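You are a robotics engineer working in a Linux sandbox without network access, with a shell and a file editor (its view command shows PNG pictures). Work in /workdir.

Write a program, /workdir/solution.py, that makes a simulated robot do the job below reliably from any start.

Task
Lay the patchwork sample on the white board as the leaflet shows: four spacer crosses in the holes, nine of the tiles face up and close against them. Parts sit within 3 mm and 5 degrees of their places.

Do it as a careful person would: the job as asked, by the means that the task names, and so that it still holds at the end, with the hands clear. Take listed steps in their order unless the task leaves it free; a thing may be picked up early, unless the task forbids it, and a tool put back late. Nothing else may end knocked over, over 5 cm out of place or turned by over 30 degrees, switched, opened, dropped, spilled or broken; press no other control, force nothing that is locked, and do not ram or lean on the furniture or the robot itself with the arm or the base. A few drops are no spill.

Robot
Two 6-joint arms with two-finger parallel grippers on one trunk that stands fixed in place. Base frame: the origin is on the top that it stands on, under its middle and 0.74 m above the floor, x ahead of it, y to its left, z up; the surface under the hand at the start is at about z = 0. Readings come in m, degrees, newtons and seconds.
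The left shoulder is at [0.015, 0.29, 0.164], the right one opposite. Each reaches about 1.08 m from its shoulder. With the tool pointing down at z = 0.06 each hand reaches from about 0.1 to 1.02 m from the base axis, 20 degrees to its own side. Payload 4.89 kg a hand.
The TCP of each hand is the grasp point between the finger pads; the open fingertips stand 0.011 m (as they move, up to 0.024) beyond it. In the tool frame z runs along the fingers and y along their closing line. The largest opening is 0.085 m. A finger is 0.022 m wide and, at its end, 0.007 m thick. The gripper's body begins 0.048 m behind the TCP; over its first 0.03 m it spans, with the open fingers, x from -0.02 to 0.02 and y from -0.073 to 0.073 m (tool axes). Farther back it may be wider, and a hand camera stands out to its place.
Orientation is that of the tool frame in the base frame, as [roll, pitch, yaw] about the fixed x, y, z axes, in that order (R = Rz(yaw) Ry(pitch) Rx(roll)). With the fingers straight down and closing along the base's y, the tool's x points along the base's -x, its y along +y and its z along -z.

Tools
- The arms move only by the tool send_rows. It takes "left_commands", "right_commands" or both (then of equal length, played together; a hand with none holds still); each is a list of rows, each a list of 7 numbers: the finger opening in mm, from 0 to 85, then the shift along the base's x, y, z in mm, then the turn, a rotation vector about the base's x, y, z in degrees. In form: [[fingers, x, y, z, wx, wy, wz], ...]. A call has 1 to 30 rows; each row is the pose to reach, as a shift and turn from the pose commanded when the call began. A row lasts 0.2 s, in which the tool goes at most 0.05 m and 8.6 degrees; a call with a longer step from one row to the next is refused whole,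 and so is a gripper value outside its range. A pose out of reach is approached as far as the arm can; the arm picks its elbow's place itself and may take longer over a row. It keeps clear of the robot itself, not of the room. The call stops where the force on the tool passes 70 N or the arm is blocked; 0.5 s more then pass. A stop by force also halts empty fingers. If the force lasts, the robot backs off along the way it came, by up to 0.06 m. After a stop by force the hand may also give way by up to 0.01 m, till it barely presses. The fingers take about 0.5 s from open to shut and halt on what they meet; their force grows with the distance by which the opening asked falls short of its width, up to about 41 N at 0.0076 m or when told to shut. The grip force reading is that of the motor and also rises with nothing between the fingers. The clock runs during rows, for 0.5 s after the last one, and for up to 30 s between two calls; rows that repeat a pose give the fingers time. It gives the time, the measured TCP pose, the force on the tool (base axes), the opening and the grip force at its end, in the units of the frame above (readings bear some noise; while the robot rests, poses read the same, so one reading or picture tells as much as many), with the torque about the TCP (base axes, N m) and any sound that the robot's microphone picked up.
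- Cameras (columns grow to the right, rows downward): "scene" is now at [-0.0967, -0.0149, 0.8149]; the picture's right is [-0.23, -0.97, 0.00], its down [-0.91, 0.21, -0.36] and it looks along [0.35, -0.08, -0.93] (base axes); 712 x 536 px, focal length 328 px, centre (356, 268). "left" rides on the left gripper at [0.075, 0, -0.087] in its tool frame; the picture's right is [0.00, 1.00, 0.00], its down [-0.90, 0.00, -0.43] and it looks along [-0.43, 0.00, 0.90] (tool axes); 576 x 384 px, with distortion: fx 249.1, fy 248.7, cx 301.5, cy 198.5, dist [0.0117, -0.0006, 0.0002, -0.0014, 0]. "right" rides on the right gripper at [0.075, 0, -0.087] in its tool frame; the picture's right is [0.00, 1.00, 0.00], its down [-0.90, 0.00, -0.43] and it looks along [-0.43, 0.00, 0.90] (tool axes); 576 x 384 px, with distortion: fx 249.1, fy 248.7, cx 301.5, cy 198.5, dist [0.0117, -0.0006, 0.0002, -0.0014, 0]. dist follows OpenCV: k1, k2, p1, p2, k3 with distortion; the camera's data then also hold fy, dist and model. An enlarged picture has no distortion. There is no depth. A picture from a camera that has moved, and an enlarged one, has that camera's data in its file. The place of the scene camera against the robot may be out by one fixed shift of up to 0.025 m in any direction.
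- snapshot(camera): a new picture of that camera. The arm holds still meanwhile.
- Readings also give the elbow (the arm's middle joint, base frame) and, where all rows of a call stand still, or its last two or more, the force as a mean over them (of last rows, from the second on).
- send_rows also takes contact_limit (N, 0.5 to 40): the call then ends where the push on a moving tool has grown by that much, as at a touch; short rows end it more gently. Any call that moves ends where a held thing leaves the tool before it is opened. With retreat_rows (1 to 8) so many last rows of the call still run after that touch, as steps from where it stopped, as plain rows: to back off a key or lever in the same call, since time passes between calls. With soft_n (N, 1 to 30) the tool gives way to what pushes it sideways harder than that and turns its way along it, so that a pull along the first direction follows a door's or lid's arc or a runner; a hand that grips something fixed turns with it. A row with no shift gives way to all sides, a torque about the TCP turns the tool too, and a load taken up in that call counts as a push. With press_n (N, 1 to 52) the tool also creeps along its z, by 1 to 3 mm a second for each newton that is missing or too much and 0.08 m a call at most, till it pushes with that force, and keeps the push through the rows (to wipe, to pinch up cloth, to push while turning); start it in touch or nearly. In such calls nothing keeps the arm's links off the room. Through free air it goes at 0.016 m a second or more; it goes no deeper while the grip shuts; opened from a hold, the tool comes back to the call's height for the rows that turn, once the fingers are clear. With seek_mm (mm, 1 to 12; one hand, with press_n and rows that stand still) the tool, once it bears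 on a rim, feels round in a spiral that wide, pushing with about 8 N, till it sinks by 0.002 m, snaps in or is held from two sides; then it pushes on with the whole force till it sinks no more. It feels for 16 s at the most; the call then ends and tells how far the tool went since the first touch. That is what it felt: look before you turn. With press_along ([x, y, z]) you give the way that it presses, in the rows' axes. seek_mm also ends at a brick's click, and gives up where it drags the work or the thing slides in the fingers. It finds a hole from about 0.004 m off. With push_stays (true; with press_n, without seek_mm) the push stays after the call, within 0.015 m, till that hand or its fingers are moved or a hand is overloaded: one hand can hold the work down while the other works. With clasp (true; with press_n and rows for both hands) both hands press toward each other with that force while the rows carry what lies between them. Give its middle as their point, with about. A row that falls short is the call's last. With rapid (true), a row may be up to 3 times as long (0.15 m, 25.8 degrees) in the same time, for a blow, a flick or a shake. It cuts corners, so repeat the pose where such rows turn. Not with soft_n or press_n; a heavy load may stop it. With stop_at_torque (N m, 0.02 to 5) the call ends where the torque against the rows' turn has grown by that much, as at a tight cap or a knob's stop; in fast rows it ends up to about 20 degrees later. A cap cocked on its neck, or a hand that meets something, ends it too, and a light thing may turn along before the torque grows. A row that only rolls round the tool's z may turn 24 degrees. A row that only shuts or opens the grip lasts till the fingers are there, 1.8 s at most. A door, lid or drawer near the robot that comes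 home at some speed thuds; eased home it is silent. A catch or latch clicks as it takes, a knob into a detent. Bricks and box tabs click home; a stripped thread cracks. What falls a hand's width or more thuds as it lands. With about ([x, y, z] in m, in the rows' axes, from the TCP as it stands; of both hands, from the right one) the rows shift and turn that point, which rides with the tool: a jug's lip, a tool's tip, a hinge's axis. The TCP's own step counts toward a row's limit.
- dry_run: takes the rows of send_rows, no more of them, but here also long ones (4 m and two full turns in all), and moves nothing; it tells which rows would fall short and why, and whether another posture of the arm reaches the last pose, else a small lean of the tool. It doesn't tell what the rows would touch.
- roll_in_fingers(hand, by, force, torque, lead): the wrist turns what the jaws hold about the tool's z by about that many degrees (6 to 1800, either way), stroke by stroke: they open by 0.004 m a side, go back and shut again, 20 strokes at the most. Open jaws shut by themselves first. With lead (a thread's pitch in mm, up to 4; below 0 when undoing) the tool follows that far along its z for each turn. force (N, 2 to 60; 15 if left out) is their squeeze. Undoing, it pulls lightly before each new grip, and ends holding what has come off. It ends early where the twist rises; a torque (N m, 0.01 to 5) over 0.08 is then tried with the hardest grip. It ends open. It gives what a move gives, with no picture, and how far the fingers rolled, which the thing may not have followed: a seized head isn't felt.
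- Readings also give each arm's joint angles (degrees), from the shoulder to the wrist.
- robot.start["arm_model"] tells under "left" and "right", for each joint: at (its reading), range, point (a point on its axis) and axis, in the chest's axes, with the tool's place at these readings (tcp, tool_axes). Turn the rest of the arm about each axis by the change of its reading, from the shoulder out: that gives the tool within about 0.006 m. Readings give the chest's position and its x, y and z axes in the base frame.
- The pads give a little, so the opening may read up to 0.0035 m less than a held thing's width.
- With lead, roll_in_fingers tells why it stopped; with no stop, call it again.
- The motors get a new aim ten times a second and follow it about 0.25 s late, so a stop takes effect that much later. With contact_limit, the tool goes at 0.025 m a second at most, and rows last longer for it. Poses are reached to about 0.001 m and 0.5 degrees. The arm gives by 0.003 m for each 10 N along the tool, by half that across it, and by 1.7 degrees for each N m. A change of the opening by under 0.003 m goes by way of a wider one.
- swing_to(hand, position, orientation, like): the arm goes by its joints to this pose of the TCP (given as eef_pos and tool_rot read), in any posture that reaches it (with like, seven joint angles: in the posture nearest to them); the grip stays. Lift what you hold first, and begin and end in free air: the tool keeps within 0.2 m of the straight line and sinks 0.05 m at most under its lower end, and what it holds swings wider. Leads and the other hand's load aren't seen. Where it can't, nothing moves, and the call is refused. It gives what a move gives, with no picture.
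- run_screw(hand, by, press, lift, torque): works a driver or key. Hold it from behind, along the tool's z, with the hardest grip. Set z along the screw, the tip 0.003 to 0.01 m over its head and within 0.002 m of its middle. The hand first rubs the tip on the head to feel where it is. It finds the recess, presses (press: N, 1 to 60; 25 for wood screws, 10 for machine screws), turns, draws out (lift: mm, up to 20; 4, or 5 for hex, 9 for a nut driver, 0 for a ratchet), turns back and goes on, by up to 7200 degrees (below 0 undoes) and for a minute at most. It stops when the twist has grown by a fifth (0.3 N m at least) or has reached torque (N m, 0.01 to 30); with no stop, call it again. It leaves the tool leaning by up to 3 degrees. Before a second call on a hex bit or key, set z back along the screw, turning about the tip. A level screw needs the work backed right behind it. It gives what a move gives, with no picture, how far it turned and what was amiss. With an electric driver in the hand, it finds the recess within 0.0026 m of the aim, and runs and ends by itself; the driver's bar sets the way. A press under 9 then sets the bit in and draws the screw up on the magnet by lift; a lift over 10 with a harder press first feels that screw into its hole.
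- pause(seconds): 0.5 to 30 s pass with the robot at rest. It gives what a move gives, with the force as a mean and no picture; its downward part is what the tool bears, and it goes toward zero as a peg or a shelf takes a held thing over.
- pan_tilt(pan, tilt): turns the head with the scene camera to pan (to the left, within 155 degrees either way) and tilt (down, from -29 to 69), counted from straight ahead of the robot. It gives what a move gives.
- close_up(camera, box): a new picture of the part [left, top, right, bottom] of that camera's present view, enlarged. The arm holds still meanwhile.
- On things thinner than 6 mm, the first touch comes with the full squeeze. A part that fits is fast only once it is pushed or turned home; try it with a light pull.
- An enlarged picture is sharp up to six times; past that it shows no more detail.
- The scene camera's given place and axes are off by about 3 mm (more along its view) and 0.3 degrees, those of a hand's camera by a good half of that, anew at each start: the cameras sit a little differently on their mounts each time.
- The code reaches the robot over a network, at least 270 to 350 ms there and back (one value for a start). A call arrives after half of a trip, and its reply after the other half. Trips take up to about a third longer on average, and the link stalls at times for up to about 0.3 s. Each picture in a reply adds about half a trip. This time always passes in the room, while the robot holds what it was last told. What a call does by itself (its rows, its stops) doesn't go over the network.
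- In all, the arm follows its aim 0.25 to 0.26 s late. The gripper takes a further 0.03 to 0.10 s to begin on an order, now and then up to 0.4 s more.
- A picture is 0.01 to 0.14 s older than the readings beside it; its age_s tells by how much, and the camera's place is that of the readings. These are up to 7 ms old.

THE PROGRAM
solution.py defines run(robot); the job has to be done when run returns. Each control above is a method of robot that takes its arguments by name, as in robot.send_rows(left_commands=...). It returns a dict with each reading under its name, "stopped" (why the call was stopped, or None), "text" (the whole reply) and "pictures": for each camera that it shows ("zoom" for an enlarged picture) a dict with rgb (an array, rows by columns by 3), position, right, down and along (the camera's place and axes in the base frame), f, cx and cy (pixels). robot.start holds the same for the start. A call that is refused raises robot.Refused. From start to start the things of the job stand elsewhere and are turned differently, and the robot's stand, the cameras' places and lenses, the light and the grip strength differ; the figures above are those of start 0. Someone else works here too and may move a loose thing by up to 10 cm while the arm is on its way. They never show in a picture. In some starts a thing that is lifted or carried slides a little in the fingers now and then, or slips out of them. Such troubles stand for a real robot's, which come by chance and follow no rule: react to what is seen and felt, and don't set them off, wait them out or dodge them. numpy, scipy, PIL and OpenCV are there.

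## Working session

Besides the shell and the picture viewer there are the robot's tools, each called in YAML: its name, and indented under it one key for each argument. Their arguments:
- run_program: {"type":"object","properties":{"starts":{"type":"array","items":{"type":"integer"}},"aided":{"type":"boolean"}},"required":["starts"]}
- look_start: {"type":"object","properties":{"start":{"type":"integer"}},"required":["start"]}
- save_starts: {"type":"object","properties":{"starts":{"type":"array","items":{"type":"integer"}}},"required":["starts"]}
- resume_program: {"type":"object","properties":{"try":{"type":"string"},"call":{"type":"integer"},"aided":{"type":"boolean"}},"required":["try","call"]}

Start 0 reads:
time_s: 0.0
left_eef_pos: [0.5506, 0.1086, 0.2799]
left_tool_rot: [-180.0, 0.0, -180.0]
left_wrist_force: [1.0, -0.1, -0.3]
left_ft_torque: [-0.03, 0.02, -0.01]
left_finger_gap: 0.0851
left_grasp_force: 0.1
left_joint angles: [19.1, 10.6, 0.0, 88.2, 98.8, 90.0, 19.1]
left_elbow: [0.1315, 0.3896, 0.5825]
right_eef_pos: [0.6622, -0.3494, 0.2679]
right_tool_rot: [-180.0, 0.0, 180.0]
right_wrist_force: [-0.2, 0.0, 0.1]
right_ft_torque: [0.03, 0.01, 0.0]
right_finger_gap: 0.0853
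right_grasp_force: 0.0
right_joint angles: [-6.1, 14.3, 0.0, 85.3, 99.6, 90.0, -6.1]
right_elbow: [0.1646, -0.4253, 0.5771]
chest position: [0.0001, -0.0001, 0.1641]
chest axes: [[1.0, 0.0, 0.0], [0.0, 1.0, 0.0], [0.0, 0.0, 1.0]]
head pan, tilt: [-13.3, 68.8]
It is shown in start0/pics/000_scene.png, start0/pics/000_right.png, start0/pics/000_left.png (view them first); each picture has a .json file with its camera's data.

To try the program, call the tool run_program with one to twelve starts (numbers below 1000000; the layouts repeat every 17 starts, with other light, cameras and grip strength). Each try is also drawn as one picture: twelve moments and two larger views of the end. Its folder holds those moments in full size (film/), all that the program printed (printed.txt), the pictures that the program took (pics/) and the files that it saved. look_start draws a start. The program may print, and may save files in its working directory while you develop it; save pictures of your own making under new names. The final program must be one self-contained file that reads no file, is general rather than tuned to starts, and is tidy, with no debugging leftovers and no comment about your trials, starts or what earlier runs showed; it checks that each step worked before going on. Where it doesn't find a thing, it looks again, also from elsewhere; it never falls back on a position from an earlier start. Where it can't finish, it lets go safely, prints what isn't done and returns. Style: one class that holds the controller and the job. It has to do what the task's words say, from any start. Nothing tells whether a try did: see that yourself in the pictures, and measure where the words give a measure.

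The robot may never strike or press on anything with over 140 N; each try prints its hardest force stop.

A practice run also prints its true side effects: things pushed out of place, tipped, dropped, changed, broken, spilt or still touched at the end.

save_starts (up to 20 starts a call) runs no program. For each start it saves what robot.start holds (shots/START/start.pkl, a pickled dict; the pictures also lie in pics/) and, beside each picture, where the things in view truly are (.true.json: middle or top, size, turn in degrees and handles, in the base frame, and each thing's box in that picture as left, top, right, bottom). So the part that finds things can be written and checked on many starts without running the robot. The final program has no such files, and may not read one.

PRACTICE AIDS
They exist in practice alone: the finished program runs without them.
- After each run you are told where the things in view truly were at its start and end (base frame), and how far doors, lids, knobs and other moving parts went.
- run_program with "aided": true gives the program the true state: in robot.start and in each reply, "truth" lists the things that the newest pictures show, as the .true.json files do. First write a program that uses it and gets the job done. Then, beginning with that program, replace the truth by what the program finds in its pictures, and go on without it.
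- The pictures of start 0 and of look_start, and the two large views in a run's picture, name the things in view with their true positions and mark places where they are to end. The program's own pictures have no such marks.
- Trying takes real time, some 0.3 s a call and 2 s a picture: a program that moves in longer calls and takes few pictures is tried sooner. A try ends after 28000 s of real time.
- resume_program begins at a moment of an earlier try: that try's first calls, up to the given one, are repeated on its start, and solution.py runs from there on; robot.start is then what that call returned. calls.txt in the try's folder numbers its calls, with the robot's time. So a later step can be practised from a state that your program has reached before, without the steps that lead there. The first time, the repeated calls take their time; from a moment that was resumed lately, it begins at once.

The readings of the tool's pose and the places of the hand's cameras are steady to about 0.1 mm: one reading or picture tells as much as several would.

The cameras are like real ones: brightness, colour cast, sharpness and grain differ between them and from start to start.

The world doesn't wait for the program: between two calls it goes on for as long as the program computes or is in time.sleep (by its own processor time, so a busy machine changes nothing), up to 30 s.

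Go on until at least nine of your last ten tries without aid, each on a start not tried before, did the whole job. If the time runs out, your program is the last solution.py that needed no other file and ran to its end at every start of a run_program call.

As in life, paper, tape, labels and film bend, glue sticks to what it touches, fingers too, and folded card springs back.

```bash
cd /workdir; ls -laR . | head -50; cat start0/pics/*.json; nproc; free -g; python3 -c "import cv2, scipy, numpy; print(cv2.__version__, scipy.__version__, numpy.__version__)"; pip list 2>/dev/null
```

```text
.:
total 16
drwxr-xr-x  4 agent agent 4096 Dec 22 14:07 .
drwxr-xr-x 22 root  root  4096 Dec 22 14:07 ..
drwxr-xr-x  2 agent agent 4096 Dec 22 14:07 pics
drwxr-xr-x  3 agent agent 4096 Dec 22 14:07 start0

./pics:
total 8
drwxr-xr-x 2 agent agent 4096 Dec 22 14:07 .
drwxr-xr-x 4 agent agent 4096 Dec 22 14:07 ..

./start0:
total 12
drwxr-xr-x 3 agent agent 4096 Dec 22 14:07 .
drwxr-xr-x 4 agent agent 4096 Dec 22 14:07 ..
drwxr-xr-x 2 agent agent 4096 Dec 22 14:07 pics

./start0/pics:
total 1140
drwxr-xr-x 2 agent agent   4096 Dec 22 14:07 .
drwxr-xr-x 3 agent agent   4096 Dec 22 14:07 ..
-rw-r--r-- 1 agent agent    271 Jan  1  1970 000_left.json
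-rw-r--r-- 1 agent agent 298734 Jan  1  1970 000_left.png
-rw-r--r-- 1 agent agent    273 Jan  1  1970 000_right.json
-rw-r--r-- 1 agent agent 277978 Jan  1  1970 000_right.png
-rw-r--r-- 1 agent agent    200 Jan  1  1970 000_scene.json
-rw-r--r-- 1 agent agent 566158 Jan  1  1970 000_scene.png
{"position": [0.476, 0.109, 0.3668], "right": [0.0002, 1.0, -0.0023], "down": [0.9033, 0.0008, 0.429], "along": [0.429, -0.0022, -0.9033], "f": 249.1, "cx": 301.5, "cy": 198.5, "fy": 248.7, "dist": [0.0117, -0.0006, 0.0002, -0.0014, 0], "model": "radial", "age_s": 0.028}{"position": [0.5866, -0.3499, 0.3556], "right": [0.0009, 1.0, -0.0018], "down": [0.9034, 0.0, 0.4288], "along": [0.4288, -0.0019, -0.9034], "f": 249.1, "cx": 301.5, "cy": 198.5, "fy": 248.7, "dist": [0.0117, -0.0006, 0.0002, -0.0014, 0], "model": "radial", "age_s": 0.055}{"position": [-0.0967, -0.0149, 0.8149], "right": [-0.2295, -0.9733, 0.0], "down": [-0.9072, 0.2139, -0.3624], "along": [0.3527, -0.0831, -0.932], "f": 328.4, "cx": 356.0, "cy": 268.0, "age_s": 0.052}2
               total        used        free      shared  buff/cache   available
Mem:               3           0           3           0           0           3
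Swap:              0           0           0
4.12.0 1.16.1 2.3.5
```

View /workdir/start0/pics/000_scene.png

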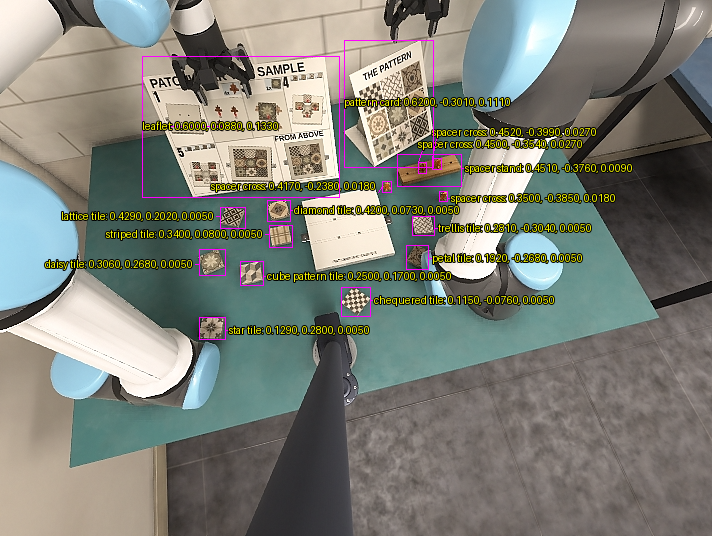

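View /workdir/start0/pics/000_right.png

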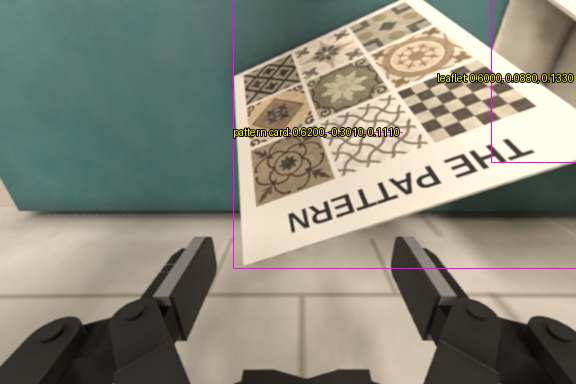

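View /workdir/start0/pics/000_left.png

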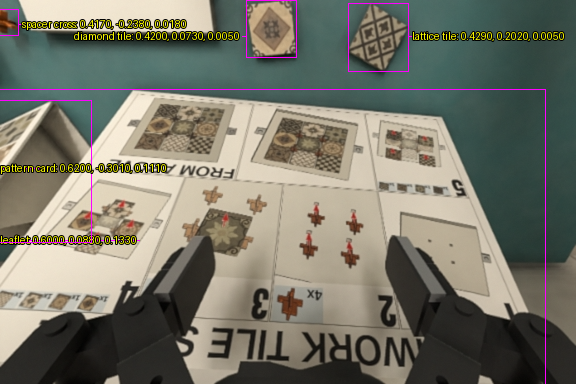

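save_starts:
  starts: [0,1,2,3,4,5,6,7,8,9,10,11,12,13,14,15,16]

```text
shots/0: start.pkl, pics/000_scene.true.json, pics/000_right.true.json, pics/000_left.true.json
shots/1: start.pkl, pics/000_scene.true.json, pics/000_right.true.json, pics/000_left.true.json
shots/2: start.pkl, pics/000_scene.true.json, pics/000_right.true.json, pics/000_left.true.json
shots/3: start.pkl, pics/000_scene.true.json, pics/000_right.true.json, pics/000_left.true.json
shots/4: start.pkl, pics/000_scene.true.json, pics/000_right.true.json, pics/000_left.true.json
shots/5: start.pkl, pics/000_scene.true.json, pics/000_right.true.json, pics/000_left.true.json
shots/6: start.pkl, pics/000_scene.true.json, pics/000_right.true.json, pics/000_left.true.json
shots/7: start.pkl, pics/000_scene.true.json, pics/000_right.true.json, pics/000_left.true.json
shots/8: start.pkl, pics/000_scene.true.json, pics/000_right.true.json, pics/000_left.true.json
shots/9: start.pkl, pics/000_scene.true.json, pics/000_right.true.json, pics/000_left.true.json
shots/10: start.pkl, pics/000_scene.true.json, pics/000_right.true.json, pics/000_left.true.json
shots/11: start.pkl, pics/000_scene.true.json, pics/000_right.true.json, pics/000_left.true.json
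shots/12: start.pkl, pics/000_scene.true.json, pics/000_right.true.json, pics/000_left.true.json
shots/13: start.pkl, pics/000_scene.true.json, pics/000_right.true.json, pics/000_left.true.json
shots/14: start.pkl, pics/000_scene.true.json, pics/000_right.true.json, pics/000_left.true.json
shots/15: start.pkl, pics/000_scene.true.json, pics/000_right.true.json, pics/000_left.true.json
shots/16: start.pkl, pics/000_scene.true.json, pics/000_right.true.json, pics/000_left.true.json
```

look_start:
  start: 1

```text
time_s: 0.0
left_eef_pos: [0.5754, 0.1886, 0.2789]
left_tool_rot: [180.0, 0.0, -180.0]
left_wrist_force: [-0.7, 0.0, -0.1]
left_ft_torque: [0.01, -0.02, 0.02]
left_finger_gap: 0.0851
left_grasp_force: 0.1
left_joint angles: [10.5, 8.4, 0.0, 90.9, 99.3, 90.0, 10.5]
left_elbow: [0.1191, 0.4032, 0.5831]
right_eef_pos: [0.5494, -0.3725, 0.2632]
right_tool_rot: [-179.8, 0.1, -179.9]
right_wrist_force: [-0.2, 0.1, 0.7]
right_ft_torque: [-0.02, 0.01, -0.03]
right_finger_gap: 0.0856
right_grasp_force: 0.0
right_joint angles: [-10.2, -1.4, 0.0, 103.7, 102.4, 90.2, -10.3]
right_elbow: [0.0506, -0.4094, 0.5894]
chest position: [0.0002, 0.0001, 0.1641]
chest axes: [[1.0, 0.0004, 0.0], [-0.0004, 1.0, 0.0], [0.0, 0.0, 1.0]]
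head pan, tilt: [-9.0, 67.6]
pictures: runs/002_start1/pics/000_scene.png, runs/002_start1/pics/000_right.png, runs/002_start1/pics/000_left.png
```

```bash
cd /workdir; ls -R shots/0 runs; cat shots/0/pics/000_scene.true.json; echo; python3 -c "
import pickle,pprint
d=pickle.load(open('shots/0/start.pkl','rb'))
for k,v in d.items():
    if k=='pictures':
        for c,p in v.items(): print(c,{a:(b if a!='rgb' else b.shape) for a,b in p.items()})
    else: print(k,repr(v))
"
```

```text
runs:
002_start1

runs/002_start1:
pics

runs/002_start1/pics:
000_left.json
000_left.png
000_right.json
000_right.png
000_scene.json
000_scene.png

shots/0:
pics
start.pkl

shots/0/pics:
000_left.json
000_left.png
000_left.true.json
000_right.json
000_right.png
000_right.true.json
000_scene.json
000_scene.png
000_scene.true.json
{"time_s": 0.0, "things": [{"name": "spacer cross", "centre": [0.417, -0.238, 0.018], "size": [0.024, 0.024, 0.035], "yaw": -27.0, "tilt": 0, "foot_top_z": [0.0, 0.035], "box": [382, 181, 391, 192]}, {"name": "spacer cross", "centre": [0.45, -0.354, 0.027], "size": [0.024, 0.024, 0.035], "yaw": -86.0, "tilt": 0, "foot_top_z": [0.009, 0.044], "box": [418, 162, 426, 173]}, {"name": "spacer cross", "centre": [0.452, -0.399, 0.027], "size": [0.024, 0.024, 0.035], "yaw": -86.0, "tilt": 0, "foot_top_z": [0.009, 0.044], "box": [432, 158, 441, 169]}, {"name": "spacer cross", "centre": [0.35, -0.385, 0.018], "size": [0.024, 0.024, 0.035], "yaw": 10.0, "tilt": 0, "foot_top_z": [0.0, 0.035], "box": [439, 191, 447, 201]}, {"name": "daisy tile", "centre": [0.306, 0.268, 0.005], "size": [0.052, 0.052, 0.01], "yaw": -77.0, "tilt": 0, "foot_top_z": [0.0, 0.01], "box": [199, 249, 225, 275]}, {"name": "trellis tile", "centre": [0.281, -0.304, 0.005], "size": [0.052, 0.052, 0.01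], "yaw": 172.0, "tilt": 0, "foot_top_z": [0.0, 0.01], "box": [412, 216, 434, 235]}, {"name": "star tile", "centre": [0.129, 0.28, 0.005], "size": [0.052, 0.052, 0.01], "yaw": 76.0, "tilt": 0, "foot_top_z": [0.0, 0.01], "box": [199, 317, 225, 339]}, {"name": "diamond tile", "centre": [0.42, 0.073, 0.005], "size": [0.052, 0.052, 0.01], "yaw": -85.0, "tilt": 0, "foot_top_z": [0.0, 0.01], "box": [267, 200, 290, 221]}, {"name": "chequered tile", "centre": [0.115, -0.076, 0.005], "size": [0.052, 0.052, 0.01], "yaw": -140.0, "tilt": 0, "foot_top_z": [0.0, 0.01], "box": [341, 287, 370, 316]}, {"name": "petal tile", "centre": [0.192, -0.268, 0.005], "size": [0.052, 0.052, 0.01], "yaw": 136.0, "tilt": 0, "foot_top_z": [0.0, 0.01], "box": [406, 245, 428, 269]}, {"name": "lattice tile", "centre": [0.429, 0.202, 0.005], "size": [0.052, 0.052, 0.01], "yaw": 65.0, "tilt": 0, "foot_top_z": [0.0, 0.01], "box": [220, 207, 245, 228]}, {"name": "leaflet", "centre": [0.6, 0.088, 0.133], "size": [0.42, 0.193, 0.265], "yaw": -94.0, "tilt": 0, "foot_top_z": [0.0, 0.265], "box": [142, 56, 339, 197]}, {"name": "pattern card", "centre": [0.62, -0.301, 0.111], "size": [0.225, 0.165, 0.222], "yaw": -69.0, "tilt": 0, "foot_top_z": [0.0, 0.222], "box": [344, 40, 433, 167]}, {"name": "spacer stand", "centre": [0.451, -0.376, 0.009], "size": [0.18, 0.05, 0.018], "yaw": -86.0, "tilt": 0, "foot_top_z": [0.0, 0.018], "box": [397, 154, 461, 186]}, {"name": "striped tile", "centre": [0.34, 0.08, 0.005], "size": [0.052, 0.052, 0.01], "yaw": -90.0, "tilt": 0, "foot_top_z": [0.0, 0.01], "box": [269, 225, 292, 247]}, {"name": "cube pattern tile", "centre": [0.25, 0.17, 0.005], "size": [0.052, 0.052, 0.01], "yaw": -90.0, "tilt": 0, "foot_top_z": [0.0, 0.01], "box": [240, 261, 263, 285]}]}
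stopped None
text 'time_s: 0.0\nleft_eef_pos: [0.5506, 0.1086, 0.2799]\nleft_tool_rot: [-180.0, 0.0, -180.0]\nleft_wrist_force: [1.0, -0.1, -0.3]\nleft_ft_torque: [-0.03, 0.02, -0.01]\nleft_finger_gap: 0.0851\nleft_grasp_force: 0.1\nleft_joint angles: [19.1, 10.6, 0.0, 88.2, 98.8, 90.0, 19.1]\nleft_elbow: [0.1315, 0.3896, 0.5825]\nright_eef_pos: [0.6622, -0.3494, 0.2679]\nright_tool_rot: [-180.0, 0.0, 180.0]\nright_wrist_force: [-0.2, 0.0, 0.1]\nright_ft_torque: [0.03, 0.01, 0.0]\nright_finger_gap: 0.0853\nright_grasp_force: 0.0\nright_joint angles: [-6.1, 14.3, 0.0, 85.3, 99.6, 90.0, -6.1]\nright_elbow: [0.1646, -0.4253, 0.5771]\nchest position: [0.0001, -0.0001, 0.1641]\nchest axes: [[1.0, 0.0, 0.0], [0.0, 1.0, 0.0], [0.0, 0.0, 1.0]]\nhead pan, tilt: [-13.3, 68.8]'
time_s 0.0
left_eef_pos [0.5506, 0.1086, 0.2799]
left_tool_rot [-180.0, 0.0, -180.0]
left_wrist_force [1.0, -0.1, -0.3]
left_ft_torque [-0.03, 0.02, -0.01]
left_finger_gap 0.0851
left_grasp_force 0.1
left_joint angles [19.1, 10.6, 0.0, 88.2, 98.8, 90.0, 19.1]
left_elbow [0.1315, 0.3896, 0.5825]
right_eef_pos [0.6622, -0.3494, 0.2679]
right_tool_rot [-180.0, 0.0, 180.0]
right_wrist_force [-0.2, 0.0, 0.1]
right_ft_torque [0.03, 0.01, 0.0]
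right_finger_gap 0.0853
right_grasp_force 0.0
right_joint angles [-6.1, 14.3, 0.0, 85.3, 99.6, 90.0, -6.1]
right_elbow [0.1646, -0.4253, 0.5771]
chest position [0.0001, -0.0001, 0.1641]
chest axes [[1.0, 0.0, 0.0], [0.0, 1.0, 0.0], [0.0, 0.0, 1.0]]
head pan, tilt [-13.3, 68.8]
scene {'position': array([-0.0967, -0.0149,  0.8149]), 'right': array([-0.2295, -0.9733,  0.    ]), 'down': array([-0.9072,  0.2139, -0.3624]), 'along': array([ 0.3527, -0.0831, -0.932 ]), 'f': 328.4, 'cx': 356.0, 'cy': 268.0, 'age_s': 0.052, 'rgb': (536, 712, 3)}
right {'position': array([ 0.5866, -0.3499,  0.3556]), 'right': array([ 9.0e-04,  1.0e+00, -1.8e-03]), 'down': array([0.9034, 0.    , 0.4288]), 'along': array([ 0.4288, -0.0019, -0.9034]), 'f': 249.1, 'cx': 301.5, 'cy': 198.5, 'fy': 248.7, 'dist': array([ 0.0117, -0.0006,  0.0002, -0.0014,  0.    ]), 'model': 'radial', 'age_s': 0.055, 'rgb': (384, 576, 3)}
left {'position': array([0.476 , 0.109 , 0.3668]), 'right': array([ 2.0e-04,  1.0e+00, -2.3e-03]), 'down': array([9.033e-01, 8.000e-04, 4.290e-01]), 'along': array([ 0.429 , -0.0022, -0.9033]), 'f': 249.1, 'cx': 301.5, 'cy': 198.5, 'fy': 248.7, 'dist': array([ 0.0117, -0.0006,  0.0002, -0.0014,  0.    ]), 'model': 'radial', 'age_s': 0.028, 'rgb': (384, 576, 3)}
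arm_model {'left': {'at': [19.07, 10.55, 0.0, 88.23, 98.8, 89.99, 19.08], 'range': [[-170.0, 170.0], [-95.0, 112.0], [0.0, 0.0], [2.0, 164.0], [-66.0, 273.0], [-170.0, 170.0], [-175.0, 175.0]], 'point': [[0.06, 0.42, 0.0], [0.0149, 0.2896, 0.0], [0.0149, 0.2896, 0.0], [0.1313, 0.3879, 0.4178], [0.4974, 0.2614, 0.358], [0.4559, 0.1413, 0.358], [0.5505, 0.1086, 0.258]], 'axis': [[0.0, 0.0, -1.0], [0.3268, 0.9451, 0.0], [0.0, 0.0, 0.0], [0.3268, 0.9451, 0.0], [-0.3268, -0.9451, 0.0], [0.9451, -0.3268, 0.0003], [-0.0002, 0.0003, 1.0]], 'slides': [False, False, False, False, False, False, False], 'tcp': [0.5505, 0.1086, 0.116], 'tool_axes': [[-1.0, -0.0002, -0.0002], [-0.0002, 1.0, -0.0003], [0.0002, -0.0003, -1.0]]}, 'right': {'at': [-6.09, 14.31, 0.0, 85.33, 99.64, 90.0, -6.09], 'range': [[-170.0, 170.0], [-95.0, 112.0], [0.0, 0.0], [2.0, 164.0], [-66.0, 273.0], [-170.0, 170.0], [-175.0, 175.0]], 'point': [[0.06, -0.42, 0.0], [0.0746, -0.2828, 0.0], [0.0746, -0.2828, 0.0], [0.1652, -0.4242, 0.4119], [0.5495, -0.4652, 0.3462], [0.563, -0.3389, 0.3462], [0.6624, -0.3495, 0.2462]], 'axis': [[0.0, 0.0, 1.0], [0.1061, 0.9944, 0.0], [0.0, 0.0, 0.0], [0.1061, 0.9944, 0.0], [-0.1061, -0.9944, 0.0], [-0.9944, 0.1061, 0.0], [0.0, 0.0001, -1.0]], 'slides': [False, False, False, False, False, False, False], 'tcp': [0.6624, -0.3495, 0.1042], 'tool_axes': [[-1.0, 0.0, 0.0], [0.0, 1.0, 0.0001], [0.0, 0.0001, -1.0]]}}
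```

View /workdir/runs/002_start1/pics/000_scene.png

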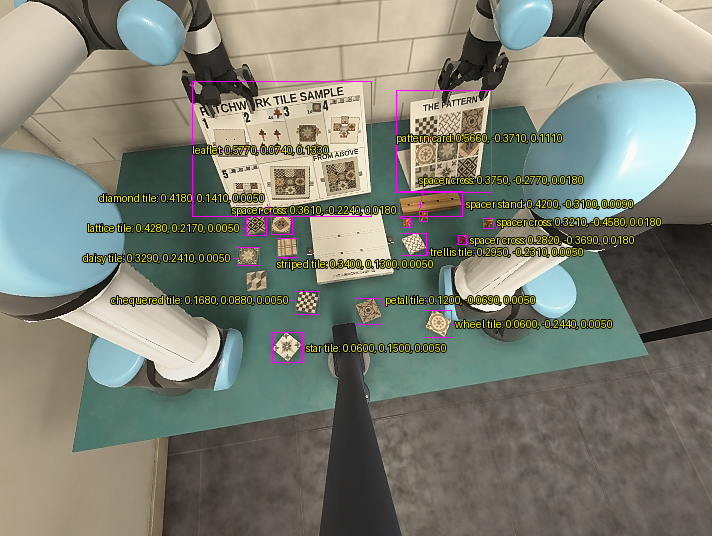

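```bash
cd /workdir; mkdir -p dev view; cat > dev/mont.py <<'E'
import pickle,cv2,numpy as np,json
ims=[]
for s in range(17):
    d=pickle.load(open(f'shots/{s}/start.pkl','rb'))
    im=d['pictures']['scene']['rgb'][:,:,::-1].copy()
    im=im[20:400,90:620].copy()
    cv2.putText(im,str(s),(5,25),0,1,(0,0,255),2)
    ims.append(im)
ims.append(ims[0]*0)
for k in range(3):
    a=ims[6*k:6*k+6]
    cv2.imwrite(f'view/m{k}.png',np.vstack([np.hstack(a[:3]),np.hstack(a[3:])]))
for s in range(17):
    t=json.load(open(f'shots/{s}/pics/000_scene.true.json'))
    print('---',s)
    for o in t['things']:
        print('   ',o['name'],o['centre'],o['size'],o['yaw'],o['tilt'])
E
python3 dev/mont.py > view/all.txt; head -120 view/all.txt; awk '{$1=$1};1' view/all.txt | sed 's/ \[.*//' | sort | uniq -c
```

```text
--- 0
    spacer cross [0.417, -0.238, 0.018] [0.024, 0.024, 0.035] -27.0 0
    spacer cross [0.45, -0.354, 0.027] [0.024, 0.024, 0.035] -86.0 0
    spacer cross [0.452, -0.399, 0.027] [0.024, 0.024, 0.035] -86.0 0
    spacer cross [0.35, -0.385, 0.018] [0.024, 0.024, 0.035] 10.0 0
    daisy tile [0.306, 0.268, 0.005] [0.052, 0.052, 0.01] -77.0 0
    trellis tile [0.281, -0.304, 0.005] [0.052, 0.052, 0.01] 172.0 0
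    star tile [0.129, 0.28, 0.005] [0.052, 0.052, 0.01] 76.0 0
    diamond tile [0.42, 0.073, 0.005] [0.052, 0.052, 0.01] -85.0 0
    chequered tile [0.115, -0.076, 0.005] [0.052, 0.052, 0.01] -140.0 0
    petal tile [0.192, -0.268, 0.005] [0.052, 0.052, 0.01] 136.0 0
    lattice tile [0.429, 0.202, 0.005] [0.052, 0.052, 0.01] 65.0 0
    leaflet [0.6, 0.088, 0.133] [0.42, 0.193, 0.265] -94.0 0
    pattern card [0.62, -0.301, 0.111] [0.225, 0.165, 0.222] -69.0 0
    spacer stand [0.451, -0.376, 0.009] [0.18, 0.05, 0.018] -86.0 0
    striped tile [0.34, 0.08, 0.005] [0.052, 0.052, 0.01] -90.0 0
    cube pattern tile [0.25, 0.17, 0.005] [0.052, 0.052, 0.01] -90.0 0
--- 1
    spacer cross [0.361, -0.224, 0.018] [0.024, 0.024, 0.035] -143.0 0
    spacer cross [0.375, -0.277, 0.018] [0.024, 0.024, 0.035] -125.0 0
    spacer cross [0.282, -0.369, 0.018] [0.024, 0.024, 0.035] 140.0 0
    spacer cross [0.321, -0.458, 0.018] [0.024, 0.024, 0.035] 176.0 0
    daisy tile [0.329, 0.241, 0.005] [0.052, 0.052, 0.01] -100.0 0
    trellis tile [0.295, -0.231, 0.005] [0.052, 0.052, 0.01] -74.0 0
    star tile [0.06, 0.15, 0.005] [0.052, 0.052, 0.01] 135.0 0
    wheel tile [0.06, -0.244, 0.005] [0.052, 0.052, 0.01] 144.0 0
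    diamond tile [0.418, 0.141, 0.005] [0.052, 0.052, 0.01] 77.0 0
    chequered tile [0.168, 0.088, 0.005] [0.052, 0.052, 0.01] -19.0 0
    petal tile [0.12, -0.069, 0.005] [0.052, 0.052, 0.01] -76.0 0
    lattice tile [0.428, 0.217, 0.005] [0.052, 0.052, 0.01] -88.0 0
    pattern card [0.566, -0.371, 0.111] [0.225, 0.165, 0.222] -86.0 0
    leaflet [0.577, 0.074, 0.133] [0.42, 0.193, 0.265] -87.0 0
    spacer stand [0.42, -0.31, 0.009] [0.18, 0.05, 0.018] -90.0 0
    striped tile [0.34, 0.13, 0.005] [0.052, 0.052, 0.01] -90.0 0
--- 2
    spacer cross [0.429, -0.045, 0.018] [0.024, 0.024, 0.035] 2.0 0
    spacer cross [0.207, -0.127, 0.018] [0.024, 0.024, 0.035] -81.0 0
    spacer cross [0.297, -0.23, 0.018] [0.024, 0.024, 0.035] -43.0 0
    spacer cross [0.419, -0.304, 0.027] [0.024, 0.024, 0.035] -81.0 0
    daisy tile [0.318, 0.327, 0.005] [0.052, 0.052, 0.01] -90.0 0
    trellis tile [0.275, -0.154, 0.005] [0.052, 0.052, 0.01] -84.0 0
    star tile [0.355, 0.435, 0.005] [0.052, 0.052, 0.01] 154.0 0
    wheel tile [0.136, -0.197, 0.005] [0.052, 0.052, 0.01] 82.0 0
    diamond tile [0.372, 0.209, 0.005] [0.052, 0.052, 0.01] -110.0 0
    chequered tile [0.018, 0.118, 0.005] [0.052, 0.052, 0.01] 113.0 0
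    petal tile [0.1, 0.017, 0.005] [0.052, 0.052, 0.01] -22.0 0
    square pattern tile [0.227, -0.236, 0.005] [0.052, 0.052, 0.01] -134.0 0
    lattice tile [0.396, 0.308, 0.005] [0.052, 0.052, 0.01] 140.0 0
    pattern card [0.572, -0.225, 0.111] [0.225, 0.165, 0.222] -103.0 0
    leaflet [0.586, 0.233, 0.133] [0.42, 0.193, 0.265] -97.0 0
    spacer stand [0.408, -0.237, 0.009] [0.18, 0.05, 0.018] -81.0 0
--- 3
    spacer cross [0.487, -0.234, 0.018] [0.024, 0.024, 0.035] -92.0 0
    spacer cross [0.352, -0.222, 0.009] [0.024, 0.024, 0.035] -126.0 102
    spacer cross [0.353, -0.27, 0.009] [0.024, 0.024, 0.035] -80.0 102
    spacer cross [0.42, -0.328, 0.027] [0.024, 0.024, 0.035] -90.0 0
    daisy tile [0.369, 0.257, 0.005] [0.052, 0.052, 0.01] -87.0 0
    trellis tile [0.301, -0.202, 0.005] [0.052, 0.052, 0.01] -74.0 0
    star tile [0.274, 0.415, 0.005] [0.052, 0.052, 0.01] -102.0 0
    wheel tile [0.088, -0.15, 0.005] [0.052, 0.052, 0.01] -69.0 0
    diamond tile [0.415, 0.162, 0.005] [0.052, 0.052, 0.01] 19.0 0
    chequered tile [0.256, 0.184, 0.005] [0.052, 0.052, 0.01] 78.0 0
    petal tile [0.193, -0.16, 0.005] [0.052, 0.052, 0.01] 65.0 0
    square pattern tile [0.27, -0.319, 0.005] [0.052, 0.052, 0.01] -104.0 0
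    lattice tile [0.396, 0.356, 0.005] [0.052, 0.052, 0.01] -60.0 0
    leaflet [0.608, 0.146, 0.133] [0.42, 0.193, 0.265] -93.0 0
    pattern card [0.614, -0.283, 0.111] [0.225, 0.165, 0.222] -81.0 0
    striped tile [0.34, 0.18, 0.005] [0.052, 0.052, 0.01] -90.0 0
--- 4
    spacer cross [0.482, -0.139, 0.027] [0.024, 0.024, 0.035] -96.0 0
    spacer cross [0.477, -0.183, 0.027] [0.024, 0.024, 0.035] -96.0 0
    spacer cross [0.404, -0.257, 0.018] [0.024, 0.024, 0.035] -98.0 0
    spacer cross [0.254, -0.398, 0.018] [0.024, 0.024, 0.035] 1.0 0
    daisy tile [0.357, 0.257, 0.005] [0.052, 0.052, 0.01] -85.0 0
    trellis tile [0.362, -0.178, 0.005] [0.052, 0.052, 0.01] 141.0 0
    star tile [0.395, 0.381, 0.005] [0.052, 0.052, 0.01] -90.0 0
    wheel tile [0.193, -0.28, 0.005] [0.052, 0.052, 0.01] -73.0 0
    diamond tile [0.468, 0.149, 0.005] [0.052, 0.052, 0.01] -72.0 0
    chequered tile [0.163, 0.131, 0.005] [0.052, 0.052, 0.01] 136.0 0
    petal tile [0.08, -0.074, 0.005] [0.052, 0.052, 0.01] 74.0 0
    square pattern tile [0.284, -0.287, 0.005] [0.052, 0.052, 0.01] 139.0 0
    lattice tile [0.469, 0.246, 0.005] [0.052, 0.052, 0.01] -69.0 0
    leaflet [0.629, 0.179, 0.133] [0.42, 0.193, 0.265] -86.0 0
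    pattern card [0.626, -0.245, 0.111] [0.225, 0.165, 0.222] -91.0 0
    spacer stand [0.475, -0.206, 0.009] [0.18, 0.05, 0.018] -96.0 0
--- 5
    spacer cross [0.307, -0.213, 0.018] [0.024, 0.024, 0.035] -120.0 0
    spacer cross [0.387, -0.19, 0.018] [0.024, 0.024, 0.035] 179.0 0
    spacer cross [0.449, -0.406, 0.018] [0.024, 0.024, 0.035] -128.0 0
    spacer cross [0.351, -0.463, 0.018] [0.024, 0.024, 0.035] -138.0 0
    daisy tile [0.292, 0.238, 0.005] [0.052, 0.052, 0.01] -63.0 0
    trellis tile [0.215, -0.221, 0.005] [0.052, 0.052, 0.01] -92.0 0
    star tile [0.185, 0.303, 0.005] [0.052, 0.052, 0.01] 100.0 0
    diamond tile [0.364, 0.138, 0.005] [0.052, 0.052, 0.01] 99.0 0
    chequered tile [0.097, 0.055, 0.005] [0.052, 0.052, 0.01] -69.0 0
    petal tile [-0.001, -0.156, 0.005] [0.052, 0.052, 0.01] 91.0 0
    square pattern tile [0.25, -0.361, 0.005] [0.052, 0.052, 0.01] -108.0 0
    lattice tile [0.404, 0.242, 0.005] [0.052, 0.052, 0.01] -97.0 0
    leaflet [0.574, 0.114, 0.133] [0.42, 0.193, 0.265] -95.0 0
    pattern card [0.601, -0.25, 0.111] [0.225, 0.165, 0.222] -100.0 0
    spacer stand [0.37, -0.31, 0.009] [0.18, 0.05, 0.018] -90.0 0
    striped tile [0.29, 0.13, 0.005] [0.052, 0.052, 0.01] -90.0 0
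--- 6
    spacer cross [0.47, -0.054, 0.018] [0.024, 0.024, 0.035] 26.0 0
    spacer cross [0.482, -0.166, 0.018] [0.024, 0.024, 0.035] -18.0 0
    spacer cross [0.462, -0.321, 0.018] [0.024, 0.024, 0.035] 14.0 0
    spacer cross [0.47, -0.373, 0.018] [0.024, 0.024, 0.035] -99.0 0
    daisy tile [0.337, 0.313, 0.005] [0.052, 0.052, 0.01] -92.0 0
    trellis tile [0.308, -0.205, 0.005] [0.052, 0.052, 0.01] -114.0 0
    star tile [0.218, 0.379, 0.005] [0.052, 0.052, 0.01] 33.0 0
    wheel tile [0.102, -0.247, 0.005] [0.052, 0.052, 0.01] -45.0 0
    diamond tile [0.47, 0.141, 0.005] [0.052, 0.052, 0.01] -10.0 0
    chequered tile [0.205, 0.185, 0.005] [0.052, 0.052, 0.01] -138.0 0
    petal tile [0.222, -0.163, 0.005] [0.052, 0.052, 0.01] 27.0 0
    square pattern tile [0.295, -0.344, 0.005] [0.052, 0.052, 0.01] 140.0 0
    lattice tile [0.444, 0.272, 0.005] [0.052, 0.052, 0.01] -114.0 0
    pattern card [0.625, -0.248, 0.111] [0.225, 0.165, 0.222] -94.0 0
    spacer stand [0.42, -0.26, 0.009] [0.18, 0.05, 0.018] -90.0 0
    leaflet [0.632, 0.138, 0.133] [0.42, 0.193, 0.265] -89.0 0
--- 7
      1 --- 0
      1 --- 1
      1 --- 10
      1 --- 11
      1 --- 12
      1 --- 13
      1 --- 14
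      1 --- 15
      1 --- 16
      1 --- 2
      1 --- 3
      1 --- 4
      1 --- 5
      1 --- 6
      1 --- 7
      1 --- 8
      1 --- 9
     17 chequered tile
      2 cube pattern tile
     16 daisy tile
     17 diamond tile
     17 lattice tile
     17 leaflet
     17 pattern card
     17 petal tile
     67 spacer cross
     16 spacer stand
     15 square pattern tile
     15 star tile
      6 striped tile
     17 trellis tile
     15 wheel tile
```

View /workdir/view/m0.png

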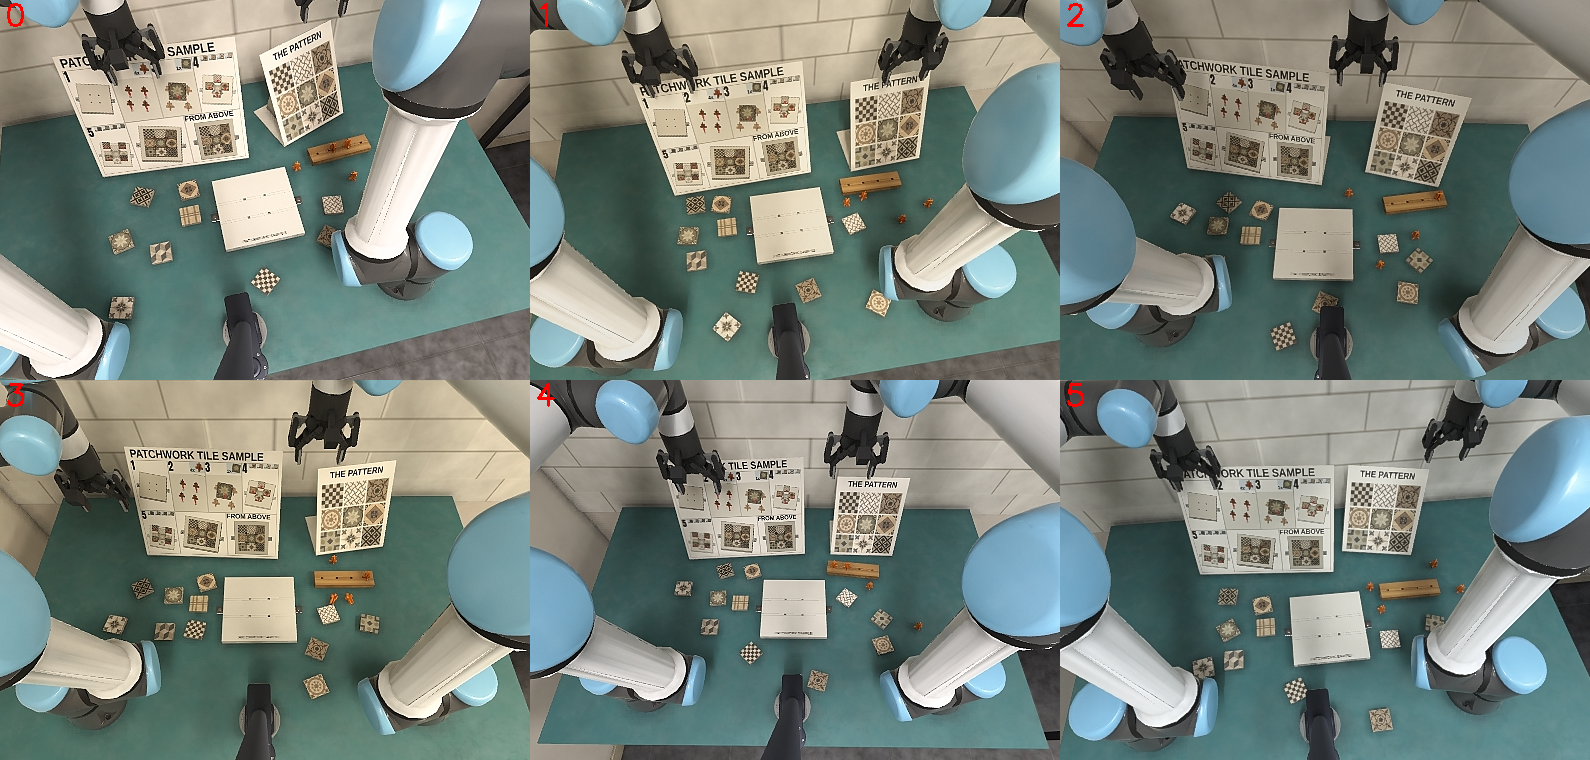

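View /workdir/view/m1.png

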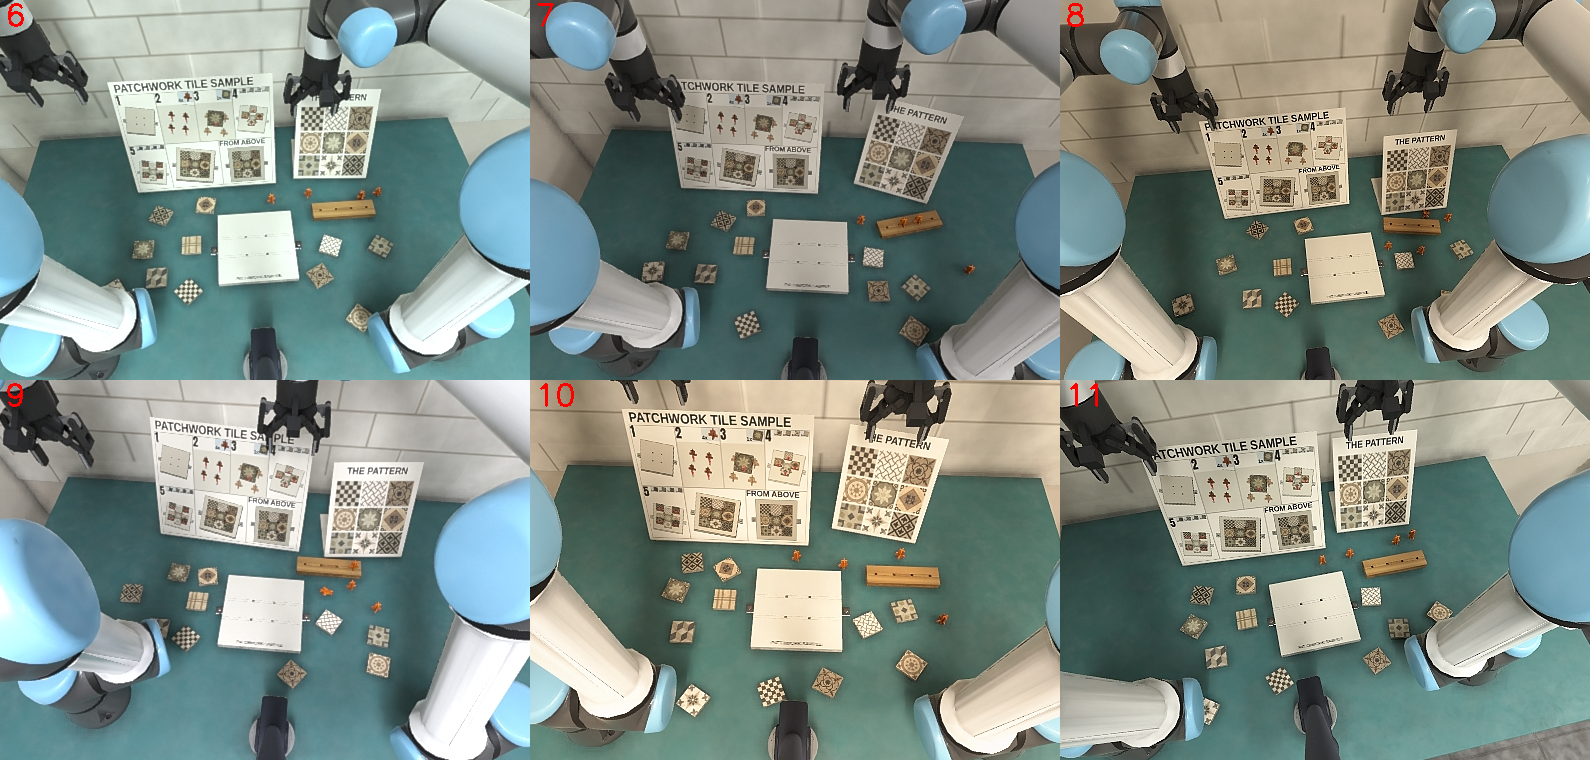

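View /workdir/view/m2.png

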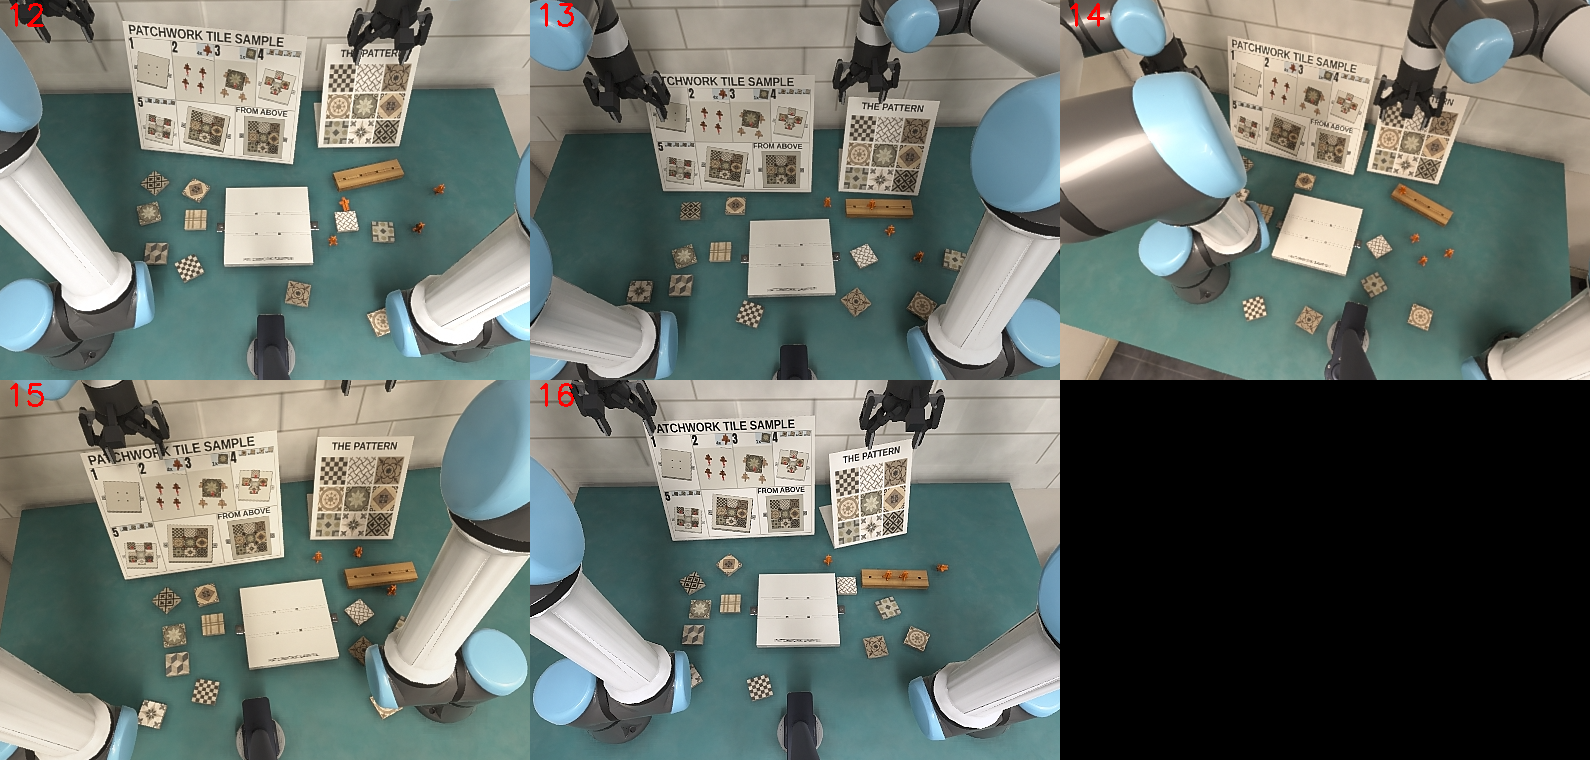

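```bash
cd /workdir; grep -E "^---|spacer" view/all.txt | awk '/^---/{printf "\n%s: ",$2; next} /cross/{printf "%s%s%s y%s t%s | ",$3,$4,$5,$9,$10} /stand/{printf "STAND %s%s y%s",$3,$4,$9}'; echo; cat > dev/plot.py <<'E'
import json,cv2,numpy as np
im=np.full((700,1200,3),255,np.uint8)
def P(x,y): return (int(600-y*1000),int(550-x*1000))
cols={}
for s in range(17):
    t=json.load(open(f'shots/{s}/pics/000_scene.true.json'))
    for o in t['things']:
        if 'tile' in o['name'] or 'cross' in o['name']:
            c=cols.setdefault(o['name'],tuple(int(v) for v in np.random.randint(0,200,3)))
            cv2.circle(im,P(*o['centre'][:2]),3,c,-1)
            cv2.putText(im,o['name'][:3]+str(s),P(*o['centre'][:2]),0,.4,c,1)
for y in(.42,-.42): cv2.circle(im,P(.06,y),75,(0,0,0))
for x in np.arange(-.1,.55,.1): cv2.line(im,P(x,.6),P(x,-.6),(200,200,200)); cv2.putText(im,'%.1f'%x,P(x,.6),0,.4,(0,0,0))
for y in np.arange(-.5,.55,.1): cv2.line(im,P(-.1,y),P(.5,y),(200,200,200)); cv2.putText(im,'%.1f'%y,P(-.12,y),0,.4,(0,0,0))
cv2.imwrite('view/plot.png',im)
E
python3 dev/plot.py
cat > solution.py <<'E'
import numpy as np, pickle
def run(robot):
    print(dir(robot))
    r=robot.send_rows(left_commands=[[85,-10*i,20*i,5*i,0,0,0] for i in range(1,13)], right_commands=[[85,-15*i,-10*i,5*i,0,0,0] for i in range(1,13)])
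    print(r['text']); print(list(r['pictures']))
    r=robot.snapshot(camera='scene'); print(r['text'])
    for box in ([130,70,260,170],[250,65,380,165],[180,150,290,230],[280,140,380,215],[380,80,510,200],[290,205,410,295],[390,185,500,260]):
        r=robot.close_up(camera='scene',box=box)
        print(r['text'], r['pictures']['zoom']['rgb'].shape)
E
```

```text
0: [0.417,-0.238,0.018] y-27.0 t0 | [0.45,-0.354,0.027] y-86.0 t0 | [0.452,-0.399,0.027] y-86.0 t0 | [0.35,-0.385,0.018] y10.0 t0 | STAND [0.451,-0.376, y-86.0
1: [0.361,-0.224,0.018] y-143.0 t0 | [0.375,-0.277,0.018] y-125.0 t0 | [0.282,-0.369,0.018] y140.0 t0 | [0.321,-0.458,0.018] y176.0 t0 | STAND [0.42,-0.31, y-90.0
2: [0.429,-0.045,0.018] y2.0 t0 | [0.207,-0.127,0.018] y-81.0 t0 | [0.297,-0.23,0.018] y-43.0 t0 | [0.419,-0.304,0.027] y-81.0 t0 | STAND [0.408,-0.237, y-81.0
3: [0.487,-0.234,0.018] y-92.0 t0 | [0.352,-0.222,0.009] y-126.0 t102 | [0.353,-0.27,0.009] y-80.0 t102 | [0.42,-0.328,0.027] y-90.0 t0 | 
4: [0.482,-0.139,0.027] y-96.0 t0 | [0.477,-0.183,0.027] y-96.0 t0 | [0.404,-0.257,0.018] y-98.0 t0 | [0.254,-0.398,0.018] y1.0 t0 | STAND [0.475,-0.206, y-96.0
5: [0.307,-0.213,0.018] y-120.0 t0 | [0.387,-0.19,0.018] y179.0 t0 | [0.449,-0.406,0.018] y-128.0 t0 | [0.351,-0.463,0.018] y-138.0 t0 | STAND [0.37,-0.31, y-90.0
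6: [0.47,-0.054,0.018] y26.0 t0 | [0.482,-0.166,0.018] y-18.0 t0 | [0.462,-0.321,0.018] y14.0 t0 | [0.47,-0.373,0.018] y-99.0 t0 | STAND [0.42,-0.26, y-90.0
7: [0.434,-0.145,0.018] y29.0 t0 | [0.426,-0.26,0.027] y-74.0 t0 | [0.438,-0.304,0.027] y-74.0 t0 | [0.294,-0.422,0.018] y81.0 t0 | STAND [0.432,-0.282, y-74.0
8: [0.369,-0.249,0.018] y82.0 t0 | [0.342,-0.346,0.018] y7.0 t0 | [0.482,-0.403,0.009] y80.0 t102 | [0.453,-0.466,0.018] y-176.0 t0 | STAND [0.438,-0.342, y-100.0
9: [0.399,-0.118,0.011] y-89.0 t105 | [0.422,-0.185,0.018] y-171.0 t0 | [0.359,-0.251,0.018] y172.0 t0 | [0.481,-0.191,0.027] y-90.0 t0 | STAND [0.481,-0.123, y-90.0
10: [0.467,0.009,0.018] y-155.0 t0 | [0.446,-0.112,0.018] y-177.0 t0 | [0.483,-0.259,0.018] y-118.0 t0 | [0.3,-0.344,0.018] y106.0 t0 | STAND [0.42,-0.26, y-90.0
11: [0.422,-0.108,0.018] y139.0 t0 | [0.428,-0.191,0.018] y-96.0 t0 | [0.444,-0.337,0.018] y97.0 t0 | [0.453,-0.388,0.018] y-83.0 t0 | STAND [0.37,-0.31, y-90.0
12: [0.376,-0.198,0.011] y105.0 t105 | [0.27,-0.156,0.018] y-37.0 t0 | [0.302,-0.372,0.018] y9.0 t0 | [0.41,-0.445,0.018] y55.0 t0 | STAND [0.463,-0.269, y-77.0
13: [0.479,-0.105,0.018] y41.0 t0 | [0.462,-0.223,0.027] y-93.0 t0 | [0.384,-0.263,0.018] y167.0 t0 | [0.306,-0.325,0.018] y-166.0 t0 | STAND [0.461,-0.246, y-93.0
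14: [0.464,-0.057,0.027] y-110.0 t0 | [0.259,-0.15,0.018] y-155.0 t0 | [0.321,-0.118,0.018] y-107.0 t0 | [0.3,-0.216,0.018] y-140.0 t0 | STAND [0.442,-0.121, y-110.0
15: [0.442,-0.208,0.018] y-104.0 t0 | [0.449,-0.321,0.009] y70.0 t102 | [0.318,-0.374,0.018] y124.0 t0 | STAND [0.37,-0.36, y-90.0
16: [0.469,-0.089,0.018] y-87.0 t0 | [0.41,-0.247,0.027] y-92.0 t0 | [0.408,-0.292,0.027] y-92.0 t0 | [0.444,-0.409,0.011] y15.0 t105 | STAND [0.409,-0.269, y-92.0
```

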